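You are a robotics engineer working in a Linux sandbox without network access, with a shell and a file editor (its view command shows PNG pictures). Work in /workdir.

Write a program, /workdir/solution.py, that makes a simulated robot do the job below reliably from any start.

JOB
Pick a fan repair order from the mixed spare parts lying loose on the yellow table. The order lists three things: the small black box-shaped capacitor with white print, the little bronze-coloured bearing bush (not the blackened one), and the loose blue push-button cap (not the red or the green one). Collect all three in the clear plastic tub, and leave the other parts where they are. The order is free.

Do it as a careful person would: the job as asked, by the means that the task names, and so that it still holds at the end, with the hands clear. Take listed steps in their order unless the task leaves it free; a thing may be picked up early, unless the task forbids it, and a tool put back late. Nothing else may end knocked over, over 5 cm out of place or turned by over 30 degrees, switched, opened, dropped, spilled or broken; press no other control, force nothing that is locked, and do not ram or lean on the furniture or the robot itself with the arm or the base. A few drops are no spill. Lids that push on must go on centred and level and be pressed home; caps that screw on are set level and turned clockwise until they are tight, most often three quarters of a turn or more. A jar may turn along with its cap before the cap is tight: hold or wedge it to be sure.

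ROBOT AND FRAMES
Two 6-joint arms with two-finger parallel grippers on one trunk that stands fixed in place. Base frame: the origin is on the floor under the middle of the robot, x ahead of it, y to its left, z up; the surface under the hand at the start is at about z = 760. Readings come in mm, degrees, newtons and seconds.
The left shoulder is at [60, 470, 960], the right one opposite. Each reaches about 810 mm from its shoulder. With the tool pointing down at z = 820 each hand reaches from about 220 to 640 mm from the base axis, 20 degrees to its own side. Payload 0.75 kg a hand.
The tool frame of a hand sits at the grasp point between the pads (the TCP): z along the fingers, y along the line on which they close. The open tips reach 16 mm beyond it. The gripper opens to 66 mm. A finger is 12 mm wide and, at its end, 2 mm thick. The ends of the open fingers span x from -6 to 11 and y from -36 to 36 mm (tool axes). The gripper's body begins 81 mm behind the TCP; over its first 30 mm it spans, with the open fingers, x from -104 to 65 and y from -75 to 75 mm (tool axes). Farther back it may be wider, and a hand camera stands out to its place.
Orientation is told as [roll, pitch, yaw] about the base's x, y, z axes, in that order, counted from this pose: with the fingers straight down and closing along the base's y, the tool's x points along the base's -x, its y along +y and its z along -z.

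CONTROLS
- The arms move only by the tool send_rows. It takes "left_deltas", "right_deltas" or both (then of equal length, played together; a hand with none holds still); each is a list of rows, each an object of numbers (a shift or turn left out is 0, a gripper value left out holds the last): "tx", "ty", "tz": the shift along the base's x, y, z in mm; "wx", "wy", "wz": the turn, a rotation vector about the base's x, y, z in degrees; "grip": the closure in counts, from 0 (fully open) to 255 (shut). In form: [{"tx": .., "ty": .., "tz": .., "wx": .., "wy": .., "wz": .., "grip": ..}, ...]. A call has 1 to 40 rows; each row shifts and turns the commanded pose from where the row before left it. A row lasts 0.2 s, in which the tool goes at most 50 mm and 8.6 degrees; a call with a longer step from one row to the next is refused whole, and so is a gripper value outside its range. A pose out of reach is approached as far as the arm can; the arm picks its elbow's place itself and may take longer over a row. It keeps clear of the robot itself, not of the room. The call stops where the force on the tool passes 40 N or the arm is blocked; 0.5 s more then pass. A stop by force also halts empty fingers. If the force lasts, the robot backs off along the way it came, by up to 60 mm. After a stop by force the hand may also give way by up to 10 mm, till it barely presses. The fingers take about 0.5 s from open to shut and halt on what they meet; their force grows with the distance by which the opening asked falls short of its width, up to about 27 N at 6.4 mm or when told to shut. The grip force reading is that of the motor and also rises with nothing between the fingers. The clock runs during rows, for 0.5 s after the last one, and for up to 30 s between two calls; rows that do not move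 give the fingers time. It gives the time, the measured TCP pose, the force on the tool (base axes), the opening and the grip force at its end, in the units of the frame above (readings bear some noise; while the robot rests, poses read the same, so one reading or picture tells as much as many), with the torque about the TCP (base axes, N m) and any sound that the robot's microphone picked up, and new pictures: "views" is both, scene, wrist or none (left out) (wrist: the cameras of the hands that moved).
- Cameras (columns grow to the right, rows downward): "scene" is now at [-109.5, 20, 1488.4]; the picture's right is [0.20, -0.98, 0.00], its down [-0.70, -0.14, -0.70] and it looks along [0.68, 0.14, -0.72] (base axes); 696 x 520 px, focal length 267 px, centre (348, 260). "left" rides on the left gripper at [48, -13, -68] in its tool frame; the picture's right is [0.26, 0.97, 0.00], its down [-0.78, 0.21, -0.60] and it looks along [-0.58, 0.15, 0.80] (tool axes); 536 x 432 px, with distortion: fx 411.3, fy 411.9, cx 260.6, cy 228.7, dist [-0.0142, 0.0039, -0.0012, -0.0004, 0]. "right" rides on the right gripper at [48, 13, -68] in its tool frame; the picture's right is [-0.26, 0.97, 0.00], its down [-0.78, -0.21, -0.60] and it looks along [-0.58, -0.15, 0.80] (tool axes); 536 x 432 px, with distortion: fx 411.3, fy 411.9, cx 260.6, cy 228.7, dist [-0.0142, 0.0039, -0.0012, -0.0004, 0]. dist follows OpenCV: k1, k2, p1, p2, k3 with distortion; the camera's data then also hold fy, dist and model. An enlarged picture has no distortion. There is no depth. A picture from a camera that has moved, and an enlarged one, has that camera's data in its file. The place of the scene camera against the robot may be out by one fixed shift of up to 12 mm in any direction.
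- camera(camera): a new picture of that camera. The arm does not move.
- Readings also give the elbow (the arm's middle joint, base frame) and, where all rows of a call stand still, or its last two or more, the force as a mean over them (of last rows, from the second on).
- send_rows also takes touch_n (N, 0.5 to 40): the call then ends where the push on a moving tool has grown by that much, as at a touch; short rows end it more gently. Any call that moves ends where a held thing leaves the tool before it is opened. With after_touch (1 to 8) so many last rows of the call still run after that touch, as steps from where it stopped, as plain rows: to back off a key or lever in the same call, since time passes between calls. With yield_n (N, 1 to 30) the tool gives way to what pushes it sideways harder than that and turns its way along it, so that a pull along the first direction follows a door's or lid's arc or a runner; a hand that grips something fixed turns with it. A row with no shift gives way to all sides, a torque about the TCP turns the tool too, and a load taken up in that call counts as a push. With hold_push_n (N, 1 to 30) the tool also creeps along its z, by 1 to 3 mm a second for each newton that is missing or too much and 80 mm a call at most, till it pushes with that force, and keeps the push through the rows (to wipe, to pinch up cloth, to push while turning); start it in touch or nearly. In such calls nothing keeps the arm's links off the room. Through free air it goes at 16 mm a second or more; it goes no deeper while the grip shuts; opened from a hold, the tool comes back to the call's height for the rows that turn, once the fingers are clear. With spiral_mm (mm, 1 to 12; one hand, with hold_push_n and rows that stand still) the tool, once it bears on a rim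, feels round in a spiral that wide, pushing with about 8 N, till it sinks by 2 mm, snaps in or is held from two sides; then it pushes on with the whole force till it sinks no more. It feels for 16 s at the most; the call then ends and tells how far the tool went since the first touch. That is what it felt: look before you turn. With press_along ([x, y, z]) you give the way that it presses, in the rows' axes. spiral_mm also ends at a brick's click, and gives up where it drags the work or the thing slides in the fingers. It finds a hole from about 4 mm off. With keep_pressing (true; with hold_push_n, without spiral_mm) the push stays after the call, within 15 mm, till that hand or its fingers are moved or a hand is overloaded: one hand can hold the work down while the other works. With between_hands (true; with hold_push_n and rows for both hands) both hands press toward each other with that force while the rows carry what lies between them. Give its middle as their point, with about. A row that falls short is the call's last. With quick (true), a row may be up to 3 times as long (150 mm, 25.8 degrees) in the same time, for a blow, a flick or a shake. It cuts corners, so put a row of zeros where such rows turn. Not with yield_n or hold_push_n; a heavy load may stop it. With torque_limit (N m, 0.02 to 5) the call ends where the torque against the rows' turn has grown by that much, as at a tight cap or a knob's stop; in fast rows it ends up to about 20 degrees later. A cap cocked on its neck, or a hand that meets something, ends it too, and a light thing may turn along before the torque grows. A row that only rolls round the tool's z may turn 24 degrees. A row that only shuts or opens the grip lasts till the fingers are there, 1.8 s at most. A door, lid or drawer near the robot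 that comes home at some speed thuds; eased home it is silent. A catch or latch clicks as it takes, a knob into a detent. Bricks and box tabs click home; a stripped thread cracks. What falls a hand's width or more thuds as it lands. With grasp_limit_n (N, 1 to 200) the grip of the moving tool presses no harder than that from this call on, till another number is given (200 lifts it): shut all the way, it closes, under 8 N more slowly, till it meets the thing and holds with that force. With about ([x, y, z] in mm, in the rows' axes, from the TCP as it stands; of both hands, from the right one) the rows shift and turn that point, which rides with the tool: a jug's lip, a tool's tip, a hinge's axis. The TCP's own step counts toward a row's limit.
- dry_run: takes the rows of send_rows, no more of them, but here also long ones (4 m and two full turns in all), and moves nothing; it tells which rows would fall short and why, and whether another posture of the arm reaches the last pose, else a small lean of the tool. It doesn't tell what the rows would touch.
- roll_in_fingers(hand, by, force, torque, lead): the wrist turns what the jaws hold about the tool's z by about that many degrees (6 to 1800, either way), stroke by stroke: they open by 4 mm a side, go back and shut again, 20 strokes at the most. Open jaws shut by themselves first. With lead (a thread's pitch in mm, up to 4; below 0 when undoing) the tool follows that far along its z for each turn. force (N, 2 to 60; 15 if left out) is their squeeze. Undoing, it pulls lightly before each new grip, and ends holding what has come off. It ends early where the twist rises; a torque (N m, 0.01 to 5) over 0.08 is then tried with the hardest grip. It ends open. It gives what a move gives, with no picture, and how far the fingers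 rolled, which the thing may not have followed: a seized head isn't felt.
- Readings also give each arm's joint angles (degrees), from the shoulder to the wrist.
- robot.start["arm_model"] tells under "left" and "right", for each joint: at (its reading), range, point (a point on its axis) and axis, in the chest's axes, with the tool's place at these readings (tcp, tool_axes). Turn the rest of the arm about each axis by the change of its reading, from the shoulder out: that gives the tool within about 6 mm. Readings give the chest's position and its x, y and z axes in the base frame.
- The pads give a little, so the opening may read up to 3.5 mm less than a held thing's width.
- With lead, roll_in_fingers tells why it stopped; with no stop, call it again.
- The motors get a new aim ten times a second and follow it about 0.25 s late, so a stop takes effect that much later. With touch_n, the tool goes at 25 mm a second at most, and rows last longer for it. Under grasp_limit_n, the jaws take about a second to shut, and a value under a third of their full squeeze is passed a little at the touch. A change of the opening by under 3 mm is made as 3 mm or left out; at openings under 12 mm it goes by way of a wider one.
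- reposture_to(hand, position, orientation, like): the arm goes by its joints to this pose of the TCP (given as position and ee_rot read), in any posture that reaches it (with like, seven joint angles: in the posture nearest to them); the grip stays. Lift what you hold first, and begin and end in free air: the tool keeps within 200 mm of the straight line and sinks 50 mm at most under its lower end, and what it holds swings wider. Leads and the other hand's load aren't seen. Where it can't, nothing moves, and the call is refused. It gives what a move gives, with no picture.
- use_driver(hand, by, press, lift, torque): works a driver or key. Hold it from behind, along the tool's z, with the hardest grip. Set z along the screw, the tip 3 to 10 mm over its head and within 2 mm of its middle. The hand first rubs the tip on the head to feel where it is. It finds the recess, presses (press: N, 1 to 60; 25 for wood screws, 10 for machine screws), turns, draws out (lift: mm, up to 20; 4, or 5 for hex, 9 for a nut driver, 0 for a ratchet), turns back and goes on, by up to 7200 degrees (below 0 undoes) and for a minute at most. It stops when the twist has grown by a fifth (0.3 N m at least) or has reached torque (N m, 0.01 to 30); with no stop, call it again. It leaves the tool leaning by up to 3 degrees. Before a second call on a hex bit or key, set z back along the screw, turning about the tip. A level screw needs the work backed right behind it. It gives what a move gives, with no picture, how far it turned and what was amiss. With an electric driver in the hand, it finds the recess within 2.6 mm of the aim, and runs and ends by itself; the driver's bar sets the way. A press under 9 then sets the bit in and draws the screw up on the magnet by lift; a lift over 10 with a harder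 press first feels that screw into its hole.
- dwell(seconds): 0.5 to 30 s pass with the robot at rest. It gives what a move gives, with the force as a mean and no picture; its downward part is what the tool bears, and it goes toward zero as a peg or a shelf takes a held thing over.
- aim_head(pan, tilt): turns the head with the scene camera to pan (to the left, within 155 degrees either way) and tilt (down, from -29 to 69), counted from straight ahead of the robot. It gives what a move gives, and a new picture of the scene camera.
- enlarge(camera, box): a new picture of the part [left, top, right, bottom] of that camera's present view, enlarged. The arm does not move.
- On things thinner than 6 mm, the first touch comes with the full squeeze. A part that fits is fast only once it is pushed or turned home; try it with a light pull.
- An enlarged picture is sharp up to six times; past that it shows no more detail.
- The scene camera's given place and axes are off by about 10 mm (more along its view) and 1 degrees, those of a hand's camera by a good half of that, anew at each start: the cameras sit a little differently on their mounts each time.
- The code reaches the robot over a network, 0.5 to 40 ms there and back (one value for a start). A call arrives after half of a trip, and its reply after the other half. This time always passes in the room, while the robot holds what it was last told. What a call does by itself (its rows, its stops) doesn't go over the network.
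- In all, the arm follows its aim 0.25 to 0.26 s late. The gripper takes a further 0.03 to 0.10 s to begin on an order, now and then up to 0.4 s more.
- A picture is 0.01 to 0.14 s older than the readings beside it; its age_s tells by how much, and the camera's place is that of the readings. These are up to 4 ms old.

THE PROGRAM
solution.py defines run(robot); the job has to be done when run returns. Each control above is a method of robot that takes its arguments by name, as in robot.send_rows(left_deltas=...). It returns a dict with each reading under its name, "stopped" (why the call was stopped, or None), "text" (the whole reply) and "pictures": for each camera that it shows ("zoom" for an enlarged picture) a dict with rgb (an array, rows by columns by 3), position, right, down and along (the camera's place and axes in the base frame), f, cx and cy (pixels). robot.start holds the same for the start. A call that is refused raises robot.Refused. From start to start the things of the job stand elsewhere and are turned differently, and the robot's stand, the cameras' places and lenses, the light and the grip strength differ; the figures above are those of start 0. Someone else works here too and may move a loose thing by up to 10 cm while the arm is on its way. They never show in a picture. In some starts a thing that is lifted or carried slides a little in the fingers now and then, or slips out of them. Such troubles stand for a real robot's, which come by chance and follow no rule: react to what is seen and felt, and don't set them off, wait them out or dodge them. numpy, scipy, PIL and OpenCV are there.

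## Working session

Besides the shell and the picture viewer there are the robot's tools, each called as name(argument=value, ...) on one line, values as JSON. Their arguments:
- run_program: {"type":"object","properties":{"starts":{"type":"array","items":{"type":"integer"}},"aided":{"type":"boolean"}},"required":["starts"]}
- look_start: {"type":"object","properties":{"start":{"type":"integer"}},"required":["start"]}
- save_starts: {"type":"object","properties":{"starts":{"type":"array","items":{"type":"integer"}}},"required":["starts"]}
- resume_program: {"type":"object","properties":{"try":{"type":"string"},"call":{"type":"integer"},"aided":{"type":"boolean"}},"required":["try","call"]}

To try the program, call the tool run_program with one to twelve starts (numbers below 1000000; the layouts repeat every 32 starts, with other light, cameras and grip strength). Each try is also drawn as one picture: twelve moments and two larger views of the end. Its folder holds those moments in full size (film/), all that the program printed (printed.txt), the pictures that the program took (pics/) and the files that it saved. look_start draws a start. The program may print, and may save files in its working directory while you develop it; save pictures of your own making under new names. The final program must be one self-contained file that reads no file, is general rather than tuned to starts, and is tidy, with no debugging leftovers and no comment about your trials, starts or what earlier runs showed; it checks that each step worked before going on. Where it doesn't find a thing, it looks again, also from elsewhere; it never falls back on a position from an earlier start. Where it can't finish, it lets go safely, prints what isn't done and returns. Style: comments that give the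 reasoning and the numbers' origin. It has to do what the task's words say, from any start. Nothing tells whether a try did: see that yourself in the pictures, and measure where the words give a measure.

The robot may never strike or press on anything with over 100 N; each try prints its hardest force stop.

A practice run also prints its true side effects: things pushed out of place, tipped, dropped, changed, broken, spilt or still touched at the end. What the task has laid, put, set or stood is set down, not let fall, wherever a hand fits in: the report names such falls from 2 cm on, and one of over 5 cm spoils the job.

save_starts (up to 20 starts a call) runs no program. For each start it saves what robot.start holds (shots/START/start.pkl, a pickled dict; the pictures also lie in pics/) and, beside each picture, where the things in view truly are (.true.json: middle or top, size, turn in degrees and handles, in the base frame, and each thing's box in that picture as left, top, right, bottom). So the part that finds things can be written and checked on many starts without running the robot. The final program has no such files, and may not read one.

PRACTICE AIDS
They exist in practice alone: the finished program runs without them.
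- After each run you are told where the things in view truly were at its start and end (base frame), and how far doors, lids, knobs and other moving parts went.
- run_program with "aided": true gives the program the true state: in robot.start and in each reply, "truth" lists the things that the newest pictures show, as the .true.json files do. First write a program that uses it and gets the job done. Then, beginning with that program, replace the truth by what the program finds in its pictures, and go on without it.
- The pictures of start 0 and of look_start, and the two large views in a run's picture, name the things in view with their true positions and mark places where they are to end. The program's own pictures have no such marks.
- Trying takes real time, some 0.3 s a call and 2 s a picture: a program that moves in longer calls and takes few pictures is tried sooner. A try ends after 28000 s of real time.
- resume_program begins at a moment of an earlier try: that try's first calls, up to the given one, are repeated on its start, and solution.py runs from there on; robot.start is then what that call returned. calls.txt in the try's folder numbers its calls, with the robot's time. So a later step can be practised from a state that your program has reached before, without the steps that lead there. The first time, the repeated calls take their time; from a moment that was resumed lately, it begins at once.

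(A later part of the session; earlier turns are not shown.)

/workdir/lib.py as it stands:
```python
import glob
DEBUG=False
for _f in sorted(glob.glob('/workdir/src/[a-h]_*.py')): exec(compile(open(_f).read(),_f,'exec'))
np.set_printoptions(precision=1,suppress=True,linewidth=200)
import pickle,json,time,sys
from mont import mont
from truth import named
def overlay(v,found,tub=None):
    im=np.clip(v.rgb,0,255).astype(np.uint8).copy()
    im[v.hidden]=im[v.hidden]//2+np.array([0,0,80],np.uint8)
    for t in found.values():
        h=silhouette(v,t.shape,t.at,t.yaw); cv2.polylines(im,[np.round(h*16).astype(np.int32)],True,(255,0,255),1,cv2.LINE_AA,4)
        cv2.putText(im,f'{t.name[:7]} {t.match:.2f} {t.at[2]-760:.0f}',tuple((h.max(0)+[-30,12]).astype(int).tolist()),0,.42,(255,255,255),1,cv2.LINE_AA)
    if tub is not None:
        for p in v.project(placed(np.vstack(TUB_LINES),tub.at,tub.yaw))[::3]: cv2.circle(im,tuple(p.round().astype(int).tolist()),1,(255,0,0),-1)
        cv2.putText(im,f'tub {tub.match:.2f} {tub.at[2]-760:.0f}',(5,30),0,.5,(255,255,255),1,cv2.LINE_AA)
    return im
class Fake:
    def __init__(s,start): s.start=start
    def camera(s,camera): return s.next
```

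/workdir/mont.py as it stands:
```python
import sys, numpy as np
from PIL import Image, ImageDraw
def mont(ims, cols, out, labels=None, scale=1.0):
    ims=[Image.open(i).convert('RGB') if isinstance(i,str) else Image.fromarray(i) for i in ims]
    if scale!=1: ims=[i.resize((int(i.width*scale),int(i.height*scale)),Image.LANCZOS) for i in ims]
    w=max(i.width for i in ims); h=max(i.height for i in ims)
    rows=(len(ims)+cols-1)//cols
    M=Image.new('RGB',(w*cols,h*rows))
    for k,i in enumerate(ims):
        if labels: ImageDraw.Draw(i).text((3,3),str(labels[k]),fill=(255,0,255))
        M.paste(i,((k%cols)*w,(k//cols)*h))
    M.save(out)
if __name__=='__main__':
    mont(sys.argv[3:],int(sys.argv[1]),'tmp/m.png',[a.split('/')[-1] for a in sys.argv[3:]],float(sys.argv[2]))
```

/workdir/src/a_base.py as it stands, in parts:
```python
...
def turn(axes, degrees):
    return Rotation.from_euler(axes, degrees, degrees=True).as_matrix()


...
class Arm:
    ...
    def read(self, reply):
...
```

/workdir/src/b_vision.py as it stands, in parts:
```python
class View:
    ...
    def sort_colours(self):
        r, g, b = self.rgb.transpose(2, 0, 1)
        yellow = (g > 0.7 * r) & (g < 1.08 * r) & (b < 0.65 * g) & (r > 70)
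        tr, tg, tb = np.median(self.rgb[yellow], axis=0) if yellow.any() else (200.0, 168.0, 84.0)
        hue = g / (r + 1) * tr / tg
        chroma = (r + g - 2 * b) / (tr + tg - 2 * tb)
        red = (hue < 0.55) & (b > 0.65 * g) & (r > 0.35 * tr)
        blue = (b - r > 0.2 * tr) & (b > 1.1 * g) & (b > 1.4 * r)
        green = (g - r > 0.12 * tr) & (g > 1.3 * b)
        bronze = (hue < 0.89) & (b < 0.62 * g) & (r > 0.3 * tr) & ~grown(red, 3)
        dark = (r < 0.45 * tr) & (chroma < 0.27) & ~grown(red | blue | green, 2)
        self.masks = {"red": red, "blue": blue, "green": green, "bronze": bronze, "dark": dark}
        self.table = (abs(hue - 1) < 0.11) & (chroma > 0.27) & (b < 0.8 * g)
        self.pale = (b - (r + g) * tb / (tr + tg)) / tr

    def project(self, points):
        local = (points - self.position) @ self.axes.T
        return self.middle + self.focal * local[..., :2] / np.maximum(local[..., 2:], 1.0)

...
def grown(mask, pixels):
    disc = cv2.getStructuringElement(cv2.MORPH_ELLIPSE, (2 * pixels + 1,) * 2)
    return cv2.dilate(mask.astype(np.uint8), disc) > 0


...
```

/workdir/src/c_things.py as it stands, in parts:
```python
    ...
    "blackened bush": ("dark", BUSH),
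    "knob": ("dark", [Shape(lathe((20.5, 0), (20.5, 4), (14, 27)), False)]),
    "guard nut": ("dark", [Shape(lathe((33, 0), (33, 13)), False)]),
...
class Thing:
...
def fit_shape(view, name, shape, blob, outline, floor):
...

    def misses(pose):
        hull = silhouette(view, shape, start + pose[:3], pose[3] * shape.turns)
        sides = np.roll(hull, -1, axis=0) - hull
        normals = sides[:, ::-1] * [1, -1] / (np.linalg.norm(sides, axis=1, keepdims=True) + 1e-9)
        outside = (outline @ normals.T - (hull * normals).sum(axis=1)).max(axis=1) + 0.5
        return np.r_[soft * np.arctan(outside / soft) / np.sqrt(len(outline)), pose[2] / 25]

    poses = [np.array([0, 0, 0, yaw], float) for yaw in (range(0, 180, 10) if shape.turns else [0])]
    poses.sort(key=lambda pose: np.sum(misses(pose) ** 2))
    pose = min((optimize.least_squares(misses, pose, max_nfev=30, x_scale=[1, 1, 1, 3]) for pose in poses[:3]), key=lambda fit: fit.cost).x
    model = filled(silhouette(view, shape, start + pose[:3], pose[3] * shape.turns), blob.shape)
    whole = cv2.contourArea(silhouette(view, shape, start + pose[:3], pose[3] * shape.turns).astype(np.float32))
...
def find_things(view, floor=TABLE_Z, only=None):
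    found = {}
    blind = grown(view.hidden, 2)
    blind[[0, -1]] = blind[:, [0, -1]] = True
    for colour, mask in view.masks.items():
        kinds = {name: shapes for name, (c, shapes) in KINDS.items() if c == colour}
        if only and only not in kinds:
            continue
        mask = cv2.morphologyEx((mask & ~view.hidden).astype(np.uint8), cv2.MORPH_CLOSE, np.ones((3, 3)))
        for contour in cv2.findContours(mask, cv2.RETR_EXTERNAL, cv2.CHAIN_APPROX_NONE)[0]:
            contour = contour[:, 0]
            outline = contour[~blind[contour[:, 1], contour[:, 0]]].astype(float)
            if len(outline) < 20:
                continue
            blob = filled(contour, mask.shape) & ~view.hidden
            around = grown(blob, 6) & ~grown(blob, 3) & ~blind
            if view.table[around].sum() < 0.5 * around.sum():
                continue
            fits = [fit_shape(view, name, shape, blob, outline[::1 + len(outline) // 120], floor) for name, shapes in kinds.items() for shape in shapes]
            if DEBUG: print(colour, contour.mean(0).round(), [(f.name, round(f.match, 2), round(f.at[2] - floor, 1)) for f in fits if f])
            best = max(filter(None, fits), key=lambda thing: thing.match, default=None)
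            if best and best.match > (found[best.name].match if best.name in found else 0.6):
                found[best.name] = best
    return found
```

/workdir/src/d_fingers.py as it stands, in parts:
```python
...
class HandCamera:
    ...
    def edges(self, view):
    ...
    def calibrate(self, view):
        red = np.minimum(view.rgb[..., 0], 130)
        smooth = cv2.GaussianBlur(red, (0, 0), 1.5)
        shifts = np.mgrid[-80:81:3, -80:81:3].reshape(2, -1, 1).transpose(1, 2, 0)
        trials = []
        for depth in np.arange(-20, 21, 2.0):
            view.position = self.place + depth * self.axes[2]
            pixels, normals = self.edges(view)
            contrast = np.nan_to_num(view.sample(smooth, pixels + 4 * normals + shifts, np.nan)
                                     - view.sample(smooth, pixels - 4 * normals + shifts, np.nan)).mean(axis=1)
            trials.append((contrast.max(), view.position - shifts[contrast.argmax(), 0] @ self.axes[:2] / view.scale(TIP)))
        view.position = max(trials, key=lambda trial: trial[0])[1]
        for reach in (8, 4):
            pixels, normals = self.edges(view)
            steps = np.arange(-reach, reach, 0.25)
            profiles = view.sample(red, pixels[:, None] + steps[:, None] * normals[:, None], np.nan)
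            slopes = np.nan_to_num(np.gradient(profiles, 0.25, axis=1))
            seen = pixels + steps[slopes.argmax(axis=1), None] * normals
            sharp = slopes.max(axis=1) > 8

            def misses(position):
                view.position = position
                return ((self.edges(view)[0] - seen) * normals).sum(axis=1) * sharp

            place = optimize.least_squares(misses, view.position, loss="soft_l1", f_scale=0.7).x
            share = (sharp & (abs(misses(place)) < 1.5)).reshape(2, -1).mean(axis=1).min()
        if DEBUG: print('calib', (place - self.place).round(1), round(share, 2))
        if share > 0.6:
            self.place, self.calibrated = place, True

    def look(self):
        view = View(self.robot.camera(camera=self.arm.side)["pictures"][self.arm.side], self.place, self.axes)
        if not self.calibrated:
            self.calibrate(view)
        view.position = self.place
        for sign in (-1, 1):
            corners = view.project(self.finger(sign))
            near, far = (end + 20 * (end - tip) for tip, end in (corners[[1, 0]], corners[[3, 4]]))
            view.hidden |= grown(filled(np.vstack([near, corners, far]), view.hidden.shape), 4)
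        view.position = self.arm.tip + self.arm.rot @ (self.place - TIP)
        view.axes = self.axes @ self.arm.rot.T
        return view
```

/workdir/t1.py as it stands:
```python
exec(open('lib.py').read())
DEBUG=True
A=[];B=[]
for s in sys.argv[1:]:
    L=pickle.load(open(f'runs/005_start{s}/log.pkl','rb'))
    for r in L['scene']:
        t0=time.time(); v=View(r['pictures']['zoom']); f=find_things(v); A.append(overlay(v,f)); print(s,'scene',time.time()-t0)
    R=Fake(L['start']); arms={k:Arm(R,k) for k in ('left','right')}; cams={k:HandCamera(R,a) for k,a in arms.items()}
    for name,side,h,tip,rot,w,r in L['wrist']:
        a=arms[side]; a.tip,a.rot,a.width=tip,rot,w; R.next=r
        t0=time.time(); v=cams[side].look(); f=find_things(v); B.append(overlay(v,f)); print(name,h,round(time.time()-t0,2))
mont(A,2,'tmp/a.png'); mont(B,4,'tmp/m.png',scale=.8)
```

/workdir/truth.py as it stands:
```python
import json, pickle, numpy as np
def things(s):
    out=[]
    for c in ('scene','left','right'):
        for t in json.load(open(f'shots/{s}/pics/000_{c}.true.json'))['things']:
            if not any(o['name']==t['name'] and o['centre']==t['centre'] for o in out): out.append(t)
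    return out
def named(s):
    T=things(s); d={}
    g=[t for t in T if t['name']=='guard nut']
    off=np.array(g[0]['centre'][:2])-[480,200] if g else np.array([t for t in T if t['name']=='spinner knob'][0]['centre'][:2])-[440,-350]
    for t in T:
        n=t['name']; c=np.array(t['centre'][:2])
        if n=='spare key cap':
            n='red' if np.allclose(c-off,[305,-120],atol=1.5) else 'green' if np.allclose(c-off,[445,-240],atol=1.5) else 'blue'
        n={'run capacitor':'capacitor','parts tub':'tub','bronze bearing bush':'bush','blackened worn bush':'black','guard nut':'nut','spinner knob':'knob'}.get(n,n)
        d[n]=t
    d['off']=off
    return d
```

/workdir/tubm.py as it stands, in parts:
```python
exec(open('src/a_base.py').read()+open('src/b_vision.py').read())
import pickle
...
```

View /workdir/tmp/m.png

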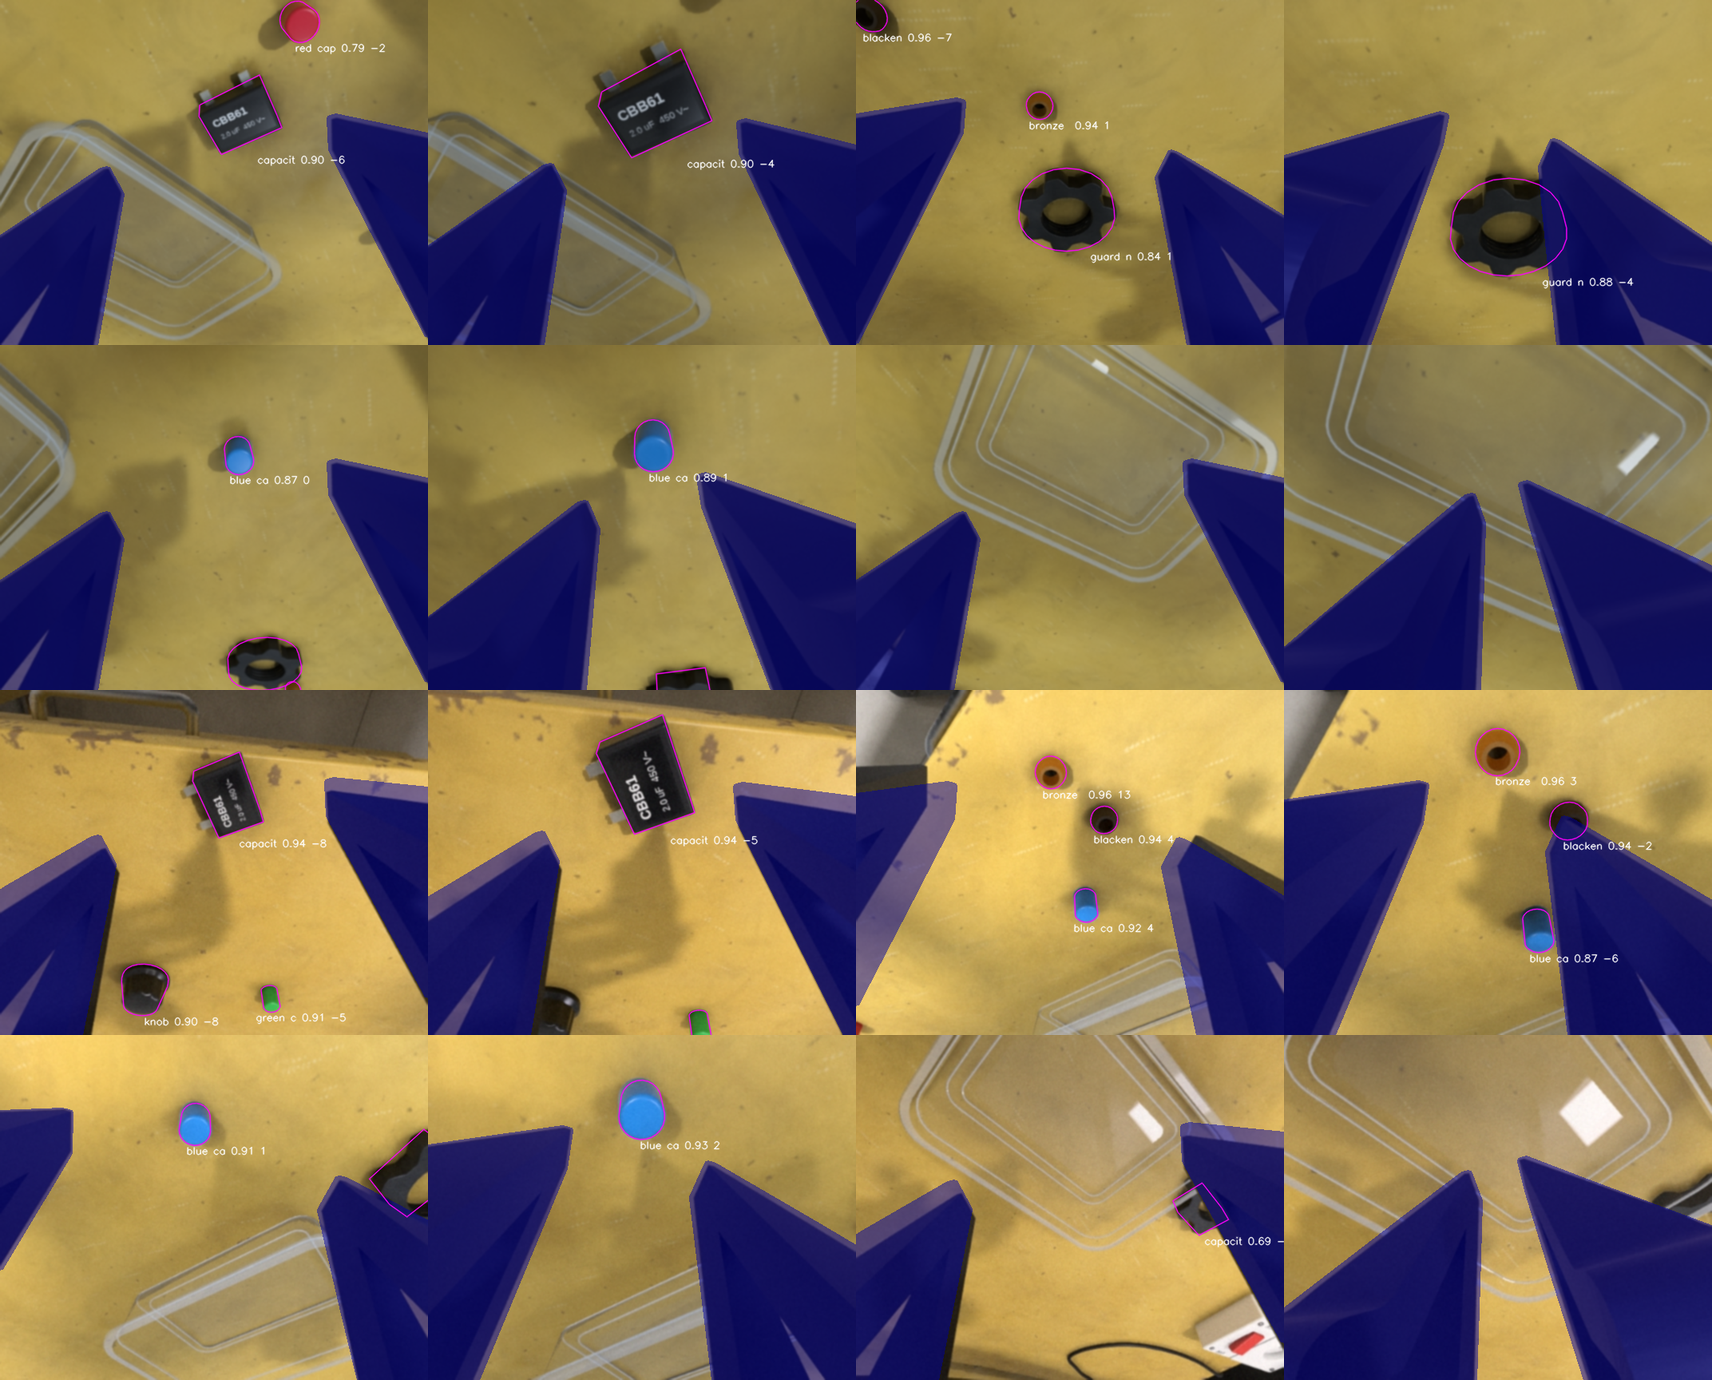

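```bash
cd /workdir && cat > t2.py <<'E'
exec(open('lib.py').read())
ims=[]
for s in (3,4,10,20,23):
    L=pickle.load(open(f'runs/005_start{s}/log.pkl','rb')); N=named(s)
    V=[View(r['pictures']['zoom']) for r in L['scene']]
    for k,c in (('capacitor','dark'),('knob','dark'),('black','dark'),('bush','bronze'),('blue','blue'),('red','red')):
        v,r=min(zip(V,L['scene']),key=lambda v:abs(v[0].project(np.array(N[k]['centre']))[0]-348)); u=v.project(np.array(N[k]['centre'])).astype(int)
        raw=np.pad(r['pictures']['zoom']['rgb'],((60,60),(60,60),(0,0))); m=np.pad(v.masks[c],60)
        ys,xs=np.nonzero(m[u[1]+30:u[1]+90,u[0]+30:u[0]+90]); u=u+[int(xs.mean())-30,int(ys.mean())-30]
        sl=np.s_[u[1]+25:u[1]+95,u[0]+25:u[0]+95]
        im=cv2.resize(raw[sl],None,fx=4,fy=4,interpolation=cv2.INTER_NEAREST); mm=cv2.resize(m[sl].astype(np.uint8),None,fx=4,fy=4,interpolation=cv2.INTER_NEAREST)
        cv2.drawContours(im,cv2.findContours(mm,cv2.RETR_LIST,cv2.CHAIN_APPROX_NONE)[0],-1,(255,255,255),1); ims.append(im)
mont(ims,6,'tmp/m.png')
E
python3 t2.py
```

```text
(no output)
```

View /workdir/tmp/m.png

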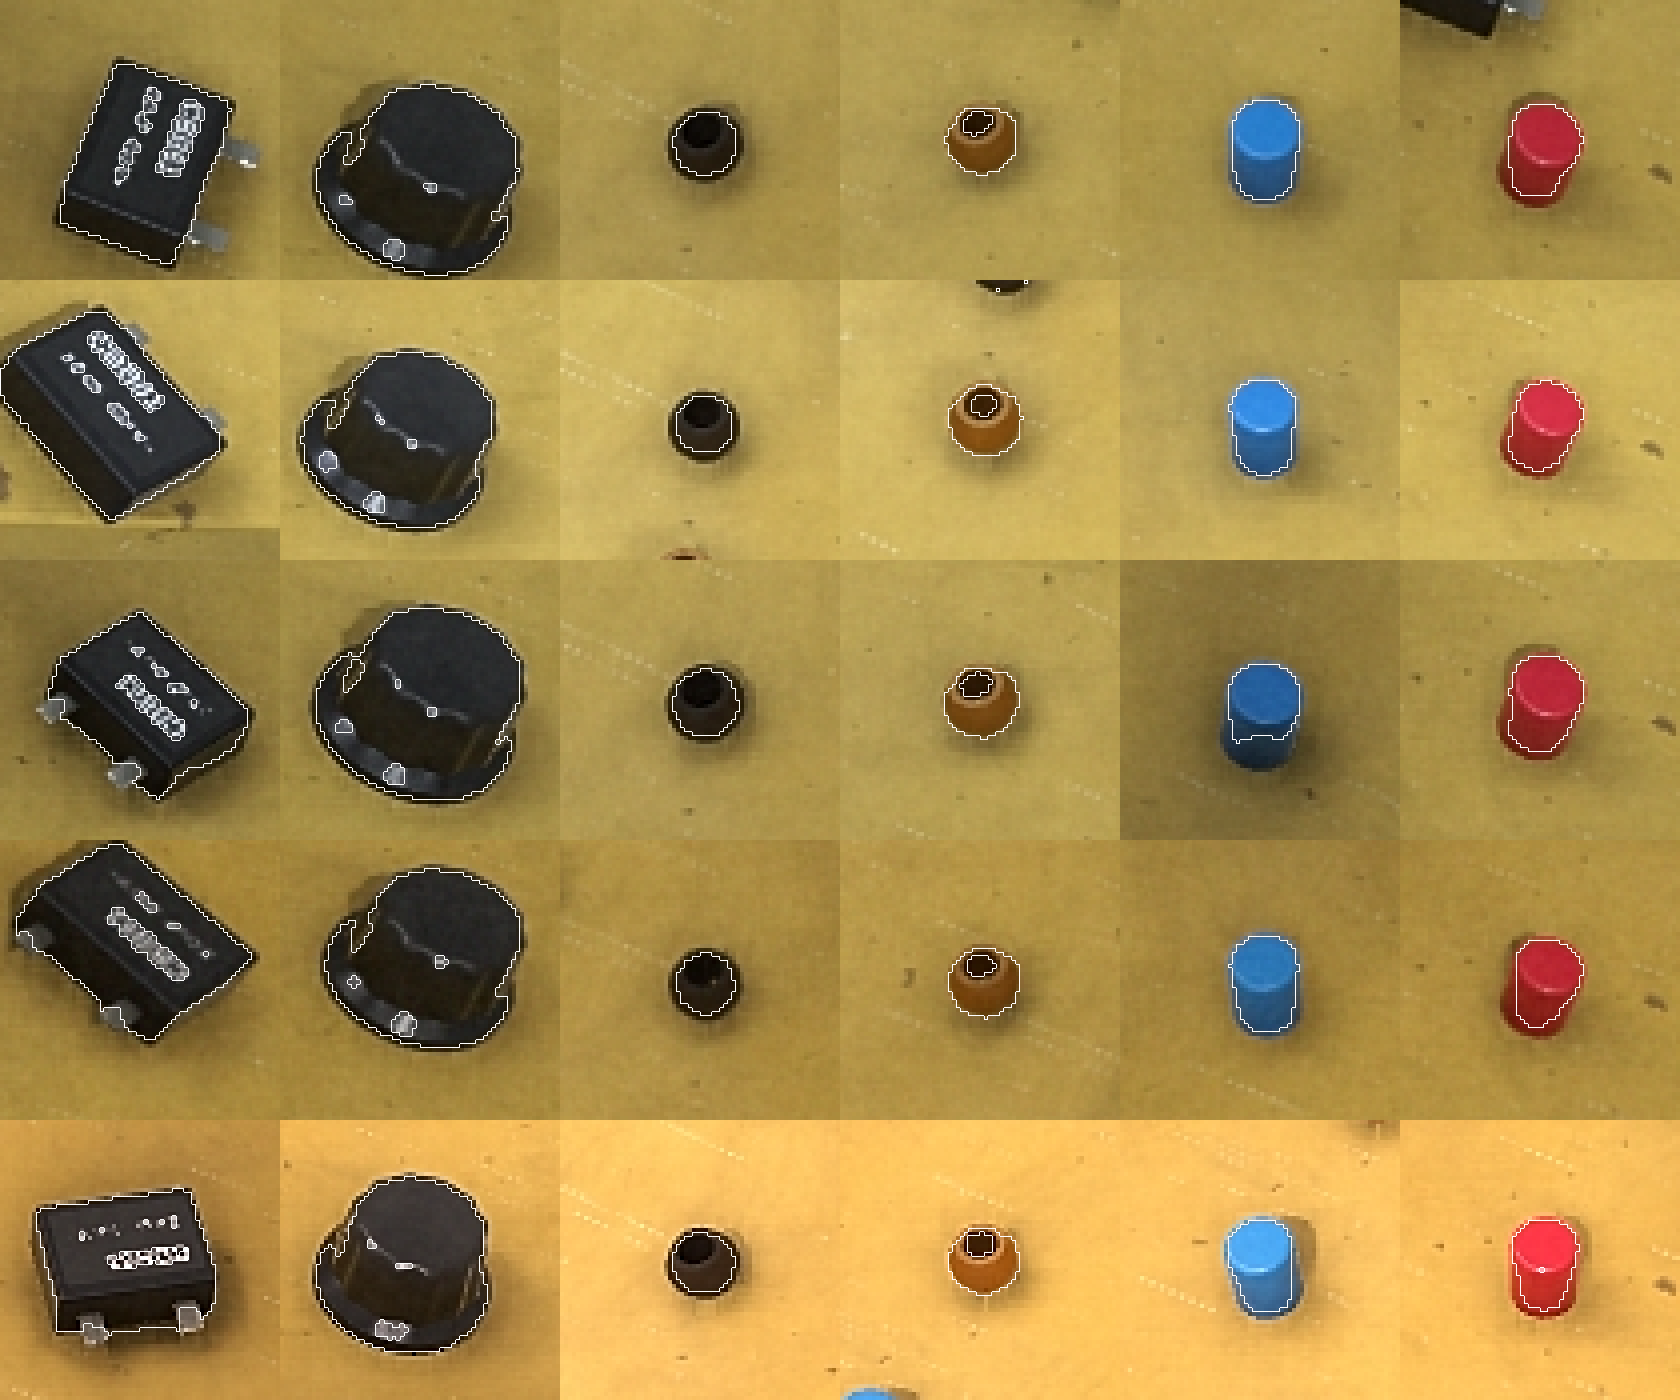

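```bash
cd /workdir && python3 - <<'E'
import re
p='src/b_vision.py'; s=open(p).read()
a=s.index("        red = (hue"); b=s.index("        self.table = ")
s=s[:a]+'''        red = (hue < 0.55) & (b > 0.6 * g) & (r > 0.3 * tr)
        blue = (b > 1.3 * r + 0.05 * tr) & (b > g)
        green = (g > 1.2 * r + 0.05 * tr) & (g > 1.3 * b)
        bronze = (hue < 0.89) & (b < 0.62 * g) & (r > 0.3 * tr) & ~grown(red, 3)
        dark = (r < 0.45 * tr) & (chroma < 0.27) & ~grown(red | blue | green, 2)
        self.masks = {"red": grown(red, 1), "blue": grown(blue, 1), "green": green, "bronze": bronze, "dark": grown(dark, 1)}
        self.brightness = r / tr
'''+s[b:]
open(p,'w').write(s)
p='src/c_things.py'; s=open(p).read()
s=s.replace("(14, 27)","(16, 27)").replace("round(f.match, 2), round(f.at[2] - floor, 1)) for f in fits if f]","f'{f.match:.2f} {f.at[2] - floor:.0f}') for f in fits if f and f.match > .6]")
s=s.replace("if DEBUG: print(colour","if DEBUG and any(f and f.match > .6 for f in fits): print(colour")
open(p,'w').write(s)
p='src/d_fingers.py'; s=open(p).read()
s=s.replace("np.minimum(view.rgb[..., 0], 130)","np.minimum(view.brightness, 0.9)").replace("slopes.max(axis=1) > 8","slopes.max(axis=1) > 0.04")
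a=s.index("            def misses(position)"); b=s.index("    def look")
s=s[:a]+'''            def misses(pose):
                view.position, view.axes = pose[:3], self.axes @ turn("xyz", pose[3:])
                return np.r_[((self.edges(view)[0] - seen) * normals).sum(axis=1) * sharp, pose[3:]]

            pose = optimize.least_squares(misses, np.r_[view.position, 0, 0, 0], loss="soft_l1", f_scale=0.7).x
            share = (sharp & (abs(misses(pose)[:-3]) < 1.0)).reshape(2, -1).mean(axis=1).min()
        if DEBUG: print('calib', (pose[:3] - self.place).round(1), pose[3:], round(share, 2))
        if share > 0.6:
            self.place, self.axes, self.calibrated = view.position, view.axes, True

'''+s[b:]
s=s.replace("        view.position = self.place\n","        view.position, view.axes = self.place, self.axes\n")
open(p,'w').write(s)
E
python3 t1.py 3 4 10 20 23 | cut -c1-230 | grep -v "^[a-z0-9][a-z0-9 ]* [0-9.]*$"; cat > t3.py <<'E'
exec(open('lib.py').read())
DEBUG=True
for s in range(32):
    st=pickle.load(open(f'shots/{s}/start.pkl','rb')); R=Fake(st); R.next=st
    for k in ('left','right'): HandCamera(R,Arm(R,k)).look()
E
python3 t3.py | awk '{print $NF}' | sort -n | tr '\n' ' '
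```

```text
red [157. 437.] [('red cap', '0.90 -0'), ('red cap', '0.77 -1')]
green [272. 297.] [('green cap', '0.88 -1'), ('green cap', '0.82 -2')]
dark [137. 382.] [('capacitor', '0.91 -2'), ('capacitor', '0.69 -0'), ('capacitor', '0.83 1'), ('knob', '0.66 -1')]
dark [397. 304.] [('capacitor', '0.80 1'), ('capacitor', '0.73 -0'), ('capacitor', '0.81 2'), ('knob', '0.88 -3')]
blue [528. 378.] [('blue cap', '0.98 2'), ('blue cap', '0.86 -1')]
bronze [294. 334.] [('bronze bush', '0.85 -1')]
dark [337. 418.] [('blackened bush', '0.79 -3')]
dark [689. 386.] [('capacitor', '0.94 -0')]
dark [334. 262.] [('guard nut', '0.84 -1')]
dark [104.   7.] [('blackened bush', '0.62 -0')]
calib [ 8.4 -2.6  1.8] [-0.5  0.   0.2] 1.0
red [377.  29.] [('red cap', '0.84 -2'), ('red cap', '0.73 1')]
dark [298. 141.] [('capacitor', '0.91 -3'), ('capacitor', '0.84 4'), ('capacitor', '0.78 2'), ('knob', '0.71 -6')]
dark [283. 129.] [('capacitor', '0.91 -2'), ('capacitor', '0.83 6'), ('capacitor', '0.83 8'), ('knob', '0.71 -9')]
calib [ 6.  -1.1 -6.2] [ 0.   0.2 -0.4] 1.0
bronze [229. 132.] [('bronze bush', '0.93 1')]
dark [263. 263.] [('knob', '0.63 10'), ('guard nut', '0.85 4')]
dark [17. 19.] [('blackened bush', '0.96 -1')]
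dark [274. 283.] [('knob', '0.76 6'), ('guard nut', '0.88 -1')]
blue [299. 139.] [('blue cap', '0.90 6'), ('blue cap', '0.84 -7')]
bronze [366. 427.] [('bronze bush', '0.92 2')]
dark [331. 399.] [('knob', '0.64 0'), ('guard nut', '0.87 -3')]
blue [283. 127.] [('blue cap', '0.91 5'), ('blue cap', '0.86 -7')]
dark [327. 421.] [('capacitor', '0.72 -1')]
red [192. 368.] [('red cap', '0.88 -1'), ('red cap', '0.80 -2')]
green [297. 242.] [('green cap', '0.87 -2'), ('green cap', '0.82 -2')]
dark [417. 419.] [('capacitor', '0.86 -4'), ('capacitor', '0.90 0'), ('capacitor', '0.74 1'), ('knob', '0.67 -1')]
dark [414. 250.] [('capacitor', '0.81 1'), ('capacitor', '0.73 -0'), ('capacitor', '0.84 2'), ('knob', '0.83 -2')]
blue [455. 312.] [('blue cap', '0.93 2'), ('blue cap', '0.87 -1')]
bronze [391. 387.] [('bronze bush', '0.87 -1')]
dark [396. 346.] [('blackened bush', '0.72 -3')]
dark [387. 203.] [('guard nut', '0.83 -1')]
calib [ 3.5  1.  -1.1] [-0.  -0.1 -0.9] 1.0
green [338. 386.] [('green cap', '0.90 -6'), ('green cap', '0.88 3')]
dark [180. 373.] [('capacitor', '0.78 3'), ('capacitor', '0.75 1'), ('capacitor', '0.84 -5'), ('knob', '0.92 -11')]
dark [284. 132.] [('capacitor', '0.94 -3'), ('capacitor', '0.69 -7'), ('capacitor', '0.74 7'), ('knob', '0.78 -10')]
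dark [22. 18.] [('blackened bush', '0.62 -3')]
green [340. 418.] [('green cap', '0.92 -9'), ('green cap', '0.91 -6')]
dark [164. 404.] [('capacitor', '0.89 -2'), ('capacitor', '0.86 -1'), ('capacitor', '0.69 0')]
dark [274. 107.] [('capacitor', '0.94 -1'), ('capacitor', '0.67 -4'), ('capacitor', '0.76 2'), ('knob', '0.79 -15')]
calib [-8.1  3.6 11.7] [-0.5  0.3  0.4] 0.8
blue [287. 269.] [('blue cap', '0.94 3'), ('blue cap', '0.95 3')]
bronze [243. 103.] [('bronze bush', '0.95 2')]
dark [310. 162.] [('blackened bush', '0.95 2')]
blue [317. 300.] [('blue cap', '0.96 1'), ('blue cap', '0.93 3')]
bronze [267.  77.] [('bronze bush', '0.96 3')]
dark [355. 158.] [('blackened bush', '0.95 1')]
blue [244. 112.] [('blue cap', '0.93 6'), ('blue cap', '0.85 -10')]
dark [512. 181.] [('capacitor', '0.73 -9'), ('capacitor', '0.74 -9'), ('capacitor', '0.73 -0')]
blue [266.  95.] [('blue cap', '0.93 6'), ('blue cap', '0.83 -10')]
red [160. 421.] [('red cap', '0.93 2'), ('red cap', '0.84 -1')]
blue [ 65. 382.] [('blue cap', '0.94 2'), ('blue cap', '0.83 -1')]
green [276. 277.] [('green cap', '0.93 1'), ('green cap', '0.89 -1')]
dark [404. 283.] [('capacitor', '0.76 1'), ('capacitor', '0.72 -1'), ('capacitor', '0.72 1'), ('knob', '0.93 -3')]
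dark [202. 254.] [('capacitor', '0.93 -2'), ('capacitor', '0.83 1'), ('capacitor', '0.74 -1'), ('knob', '0.68 -0')]
blue [628. 385.] [('blue cap', '0.94 2'), ('blue cap', '0.85 -1')]
bronze [295. 326.] [('bronze bush', '0.90 1')]
dark [332. 405.] [('blackened bush', '0.84 -2')]
dark [327. 245.] [('guard nut', '0.85 0')]
calib [ 4.8  2.5 -4. ] [-0.5  0.3 -0.2] 1.0
green [139.  23.] [('green cap', '0.96 -2'), ('green cap', '0.85 -6')]
dark [270. 131.] [('capacitor', '0.89 -3'), ('capacitor', '0.70 -3'), ('capacitor', '0.79 17'), ('knob', '0.64 -3')]
dark [244. 114.] [('capacitor', '0.96 -8'), ('capacitor', '0.71 -4'), ('capacitor', '0.71 19'), ('knob', '0.78 -18')]
calib [-5.3  0.7  0.8] [ 0.5  0.2 -0.2] 0.95
bronze [246. 120.] [('bronze bush', '0.95 -0')]
dark [309. 260.] [('knob', '0.63 9'), ('guard nut', '0.86 3')]
dark [49. 21.] [('blackened bush', '0.94 -8')]
bronze [257.  93.] [('bronze bush', '0.95 -1')]
dark [303. 278.] [('capacitor', '0.61 4'), ('capacitor', '0.68 5'), ('knob', '0.71 6'), ('guard nut', '0.76 -0')]
blue [276. 132.] [('blue cap', '0.86 -1'), ('blue cap', '0.69 2')]
bronze [487. 399.] [('bronze bush', '0.89 -2')]
dark [387. 421.] [('capacitor', '0.71 2')]
blue [256. 114.] [('blue cap', '0.88 -4'), ('blue cap', '0.71 -2')]
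red [214. 340.] [('red cap', '0.87 -0'), ('red cap', '0.78 -1')]
green [313. 208.] [('green cap', '0.87 -1'), ('green cap', '0.88 -1')]
dark [496. 327.] [('capacitor', '0.93 -3'), ('capacitor', '0.91 -1'), ('capacitor', '0.69 0'), ('knob', '0.70 -0')]
dark [433. 210.] [('capacitor', '0.74 1'), ('capacitor', '0.75 0'), ('capacitor', '0.78 1'), ('knob', '0.92 -4')]
blue [464. 328.] [('blue cap', '0.93 2'), ('blue cap', '0.86 -1')]
bronze [361. 310.] [('bronze bush', '0.91 0')]
dark [409. 336.] [('blackened bush', '0.79 -2')]
dark [392. 192.] [('guard nut', '0.86 1')]
calib [ 5.8  6.1 -9.3] [0.1 0.2 0.1] 1.0
dark [315. 313.] [('capacitor', '0.83 7'), ('capacitor', '0.73 1'), ('capacitor', '0.84 1'), ('knob', '0.92 -12')]
dark [255. 135.] [('capacitor', '0.93 -14'), ('capacitor', '0.76 5'), ('capacitor', '0.81 1')]
dark [318. 339.] [('capacitor', '0.85 12'), ('capacitor', '0.73 1'), ('capacitor', '0.84 -3'), ('knob', '0.93 -11')]
calib [ 1.5  2.7 -0.2] [-0.6 -0.8  0.4] 0.91
bronze [244. 145.] [('bronze bush', '0.92 -2')]
dark [339. 330.] [('knob', '0.66 7'), ('guard nut', '0.90 -3')]
dark [134. 145.] [('blackened bush', '0.90 -8')]
bronze [251. 122.] [('bronze bush', '0.95 -2')]
dark [104. 121.] [('blackened bush', '0.92 -8')]
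blue [242. 153.] [('blue cap', '0.89 -4'), ('blue cap', '0.75 -2')]
bronze [447.  50.] [('bronze bush', '0.95 -3')]
dark [318.  71.] [('blackened bush', '0.89 -19')]
blue [246. 129.] [('blue cap', '0.90 -7'), ('blue cap', '0.71 -1')]
dark [352.  14.] [('blackened bush', '0.95 -17')]
dark [504. 231.] [('blackened bush', '0.65 5')]
green [ 74. 193.] [('green cap', '0.80 -2'), ('green cap', '0.77 -2')]
dark [ 53. 270.] [('capacitor', '0.92 -2'), ('capacitor', '0.84 1'), ('capacitor', '0.78 0'), ('knob', '0.72 -1')]
dark [189. 197.] [('capacitor', '0.80 1'), ('capacitor', '0.68 0'), ('capacitor', '0.80 2'), ('knob', '0.90 -5')]
red [509. 318.] [('red cap', '0.87 -1'), ('red cap', '0.79 -1')]
blue [319. 324.] [('blue cap', '0.89 -0'), ('blue cap', '0.81 -2')]
green [636. 190.] [('green cap', '0.80 -2'), ('green cap', '0.78 -2')]
bronze [348. 280.] [('bronze bush', '0.90 0')]
dark [155. 303.] [('blackened bush', '0.82 -1')]
dark [614. 270.] [('capacitor', '0.90 -1'), ('capacitor', '0.81 1'), ('capacitor', '0.79 -1'), ('knob', '0.71 -0')]
dark [166. 166.] [('guard nut', '0.86 1')]
calib [-5.4 -8.5  9.1] [ 0.7  0.2 -0.3] 0.82
dark [280. 119.] [('capacitor', '0.93 -5'), ('capacitor', '0.76 3'), ('capacitor', '0.87 5'), ('knob', '0.76 -9')]
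dark [458. 247.] [('blackened bush', '0.65 18')]
calib [0.4 0.2 2.9] [ 0.5  0.5 -0.1] 0.86
green [ 20. 406.] [('green cap', '0.88 -8'), ('green cap', '0.87 4')]
bronze [248. 117.] [('bronze bush', '0.94 0')]
bronze [267. 100.] [('bronze bush', '0.96 0')]
blue [250. 124.] [('blue cap', '0.92 3'), ('blue cap', '0.85 -12')]
bronze [275. 214.] [('bronze bush', '0.94 7')]
dark [ 91. 322.] [('capacitor', '0.92 -9'), ('capacitor', '0.66 3')]
dark [43. 37.] [('capacitor', '0.88 8'), ('capacitor', '0.89 10'), ('capacitor', '0.88 7')]
blue [272. 103.] [('blue cap', '0.92 2'), ('blue cap', '0.84 -13')]
bronze [299. 225.] [('bronze bush', '0.94 3')]
0.61 0.7 0.75 0.77 0.8 0.82 0.82 0.82 0.82 0.82 0.84 0.84 0.86 0.86 0.86 0.86 0.89 0.89 0.89 0.89 0.89 0.89 0.89 0.89 0.91 0.91 0.91 0.91 0.91 0.91 0.93 0.93 0.93 0.95 0.95 0.95 0.95 0.95 0.95 0.98 0.98 0.98 0.98 0.98 1.0 1.0 1.0 1.0 1.0 1.0 1.0 1.0 1.0 1.0 1.0 1.0 1.0 1.0 1.0 1.0 1.0 1.0 1.0 1.0 
```

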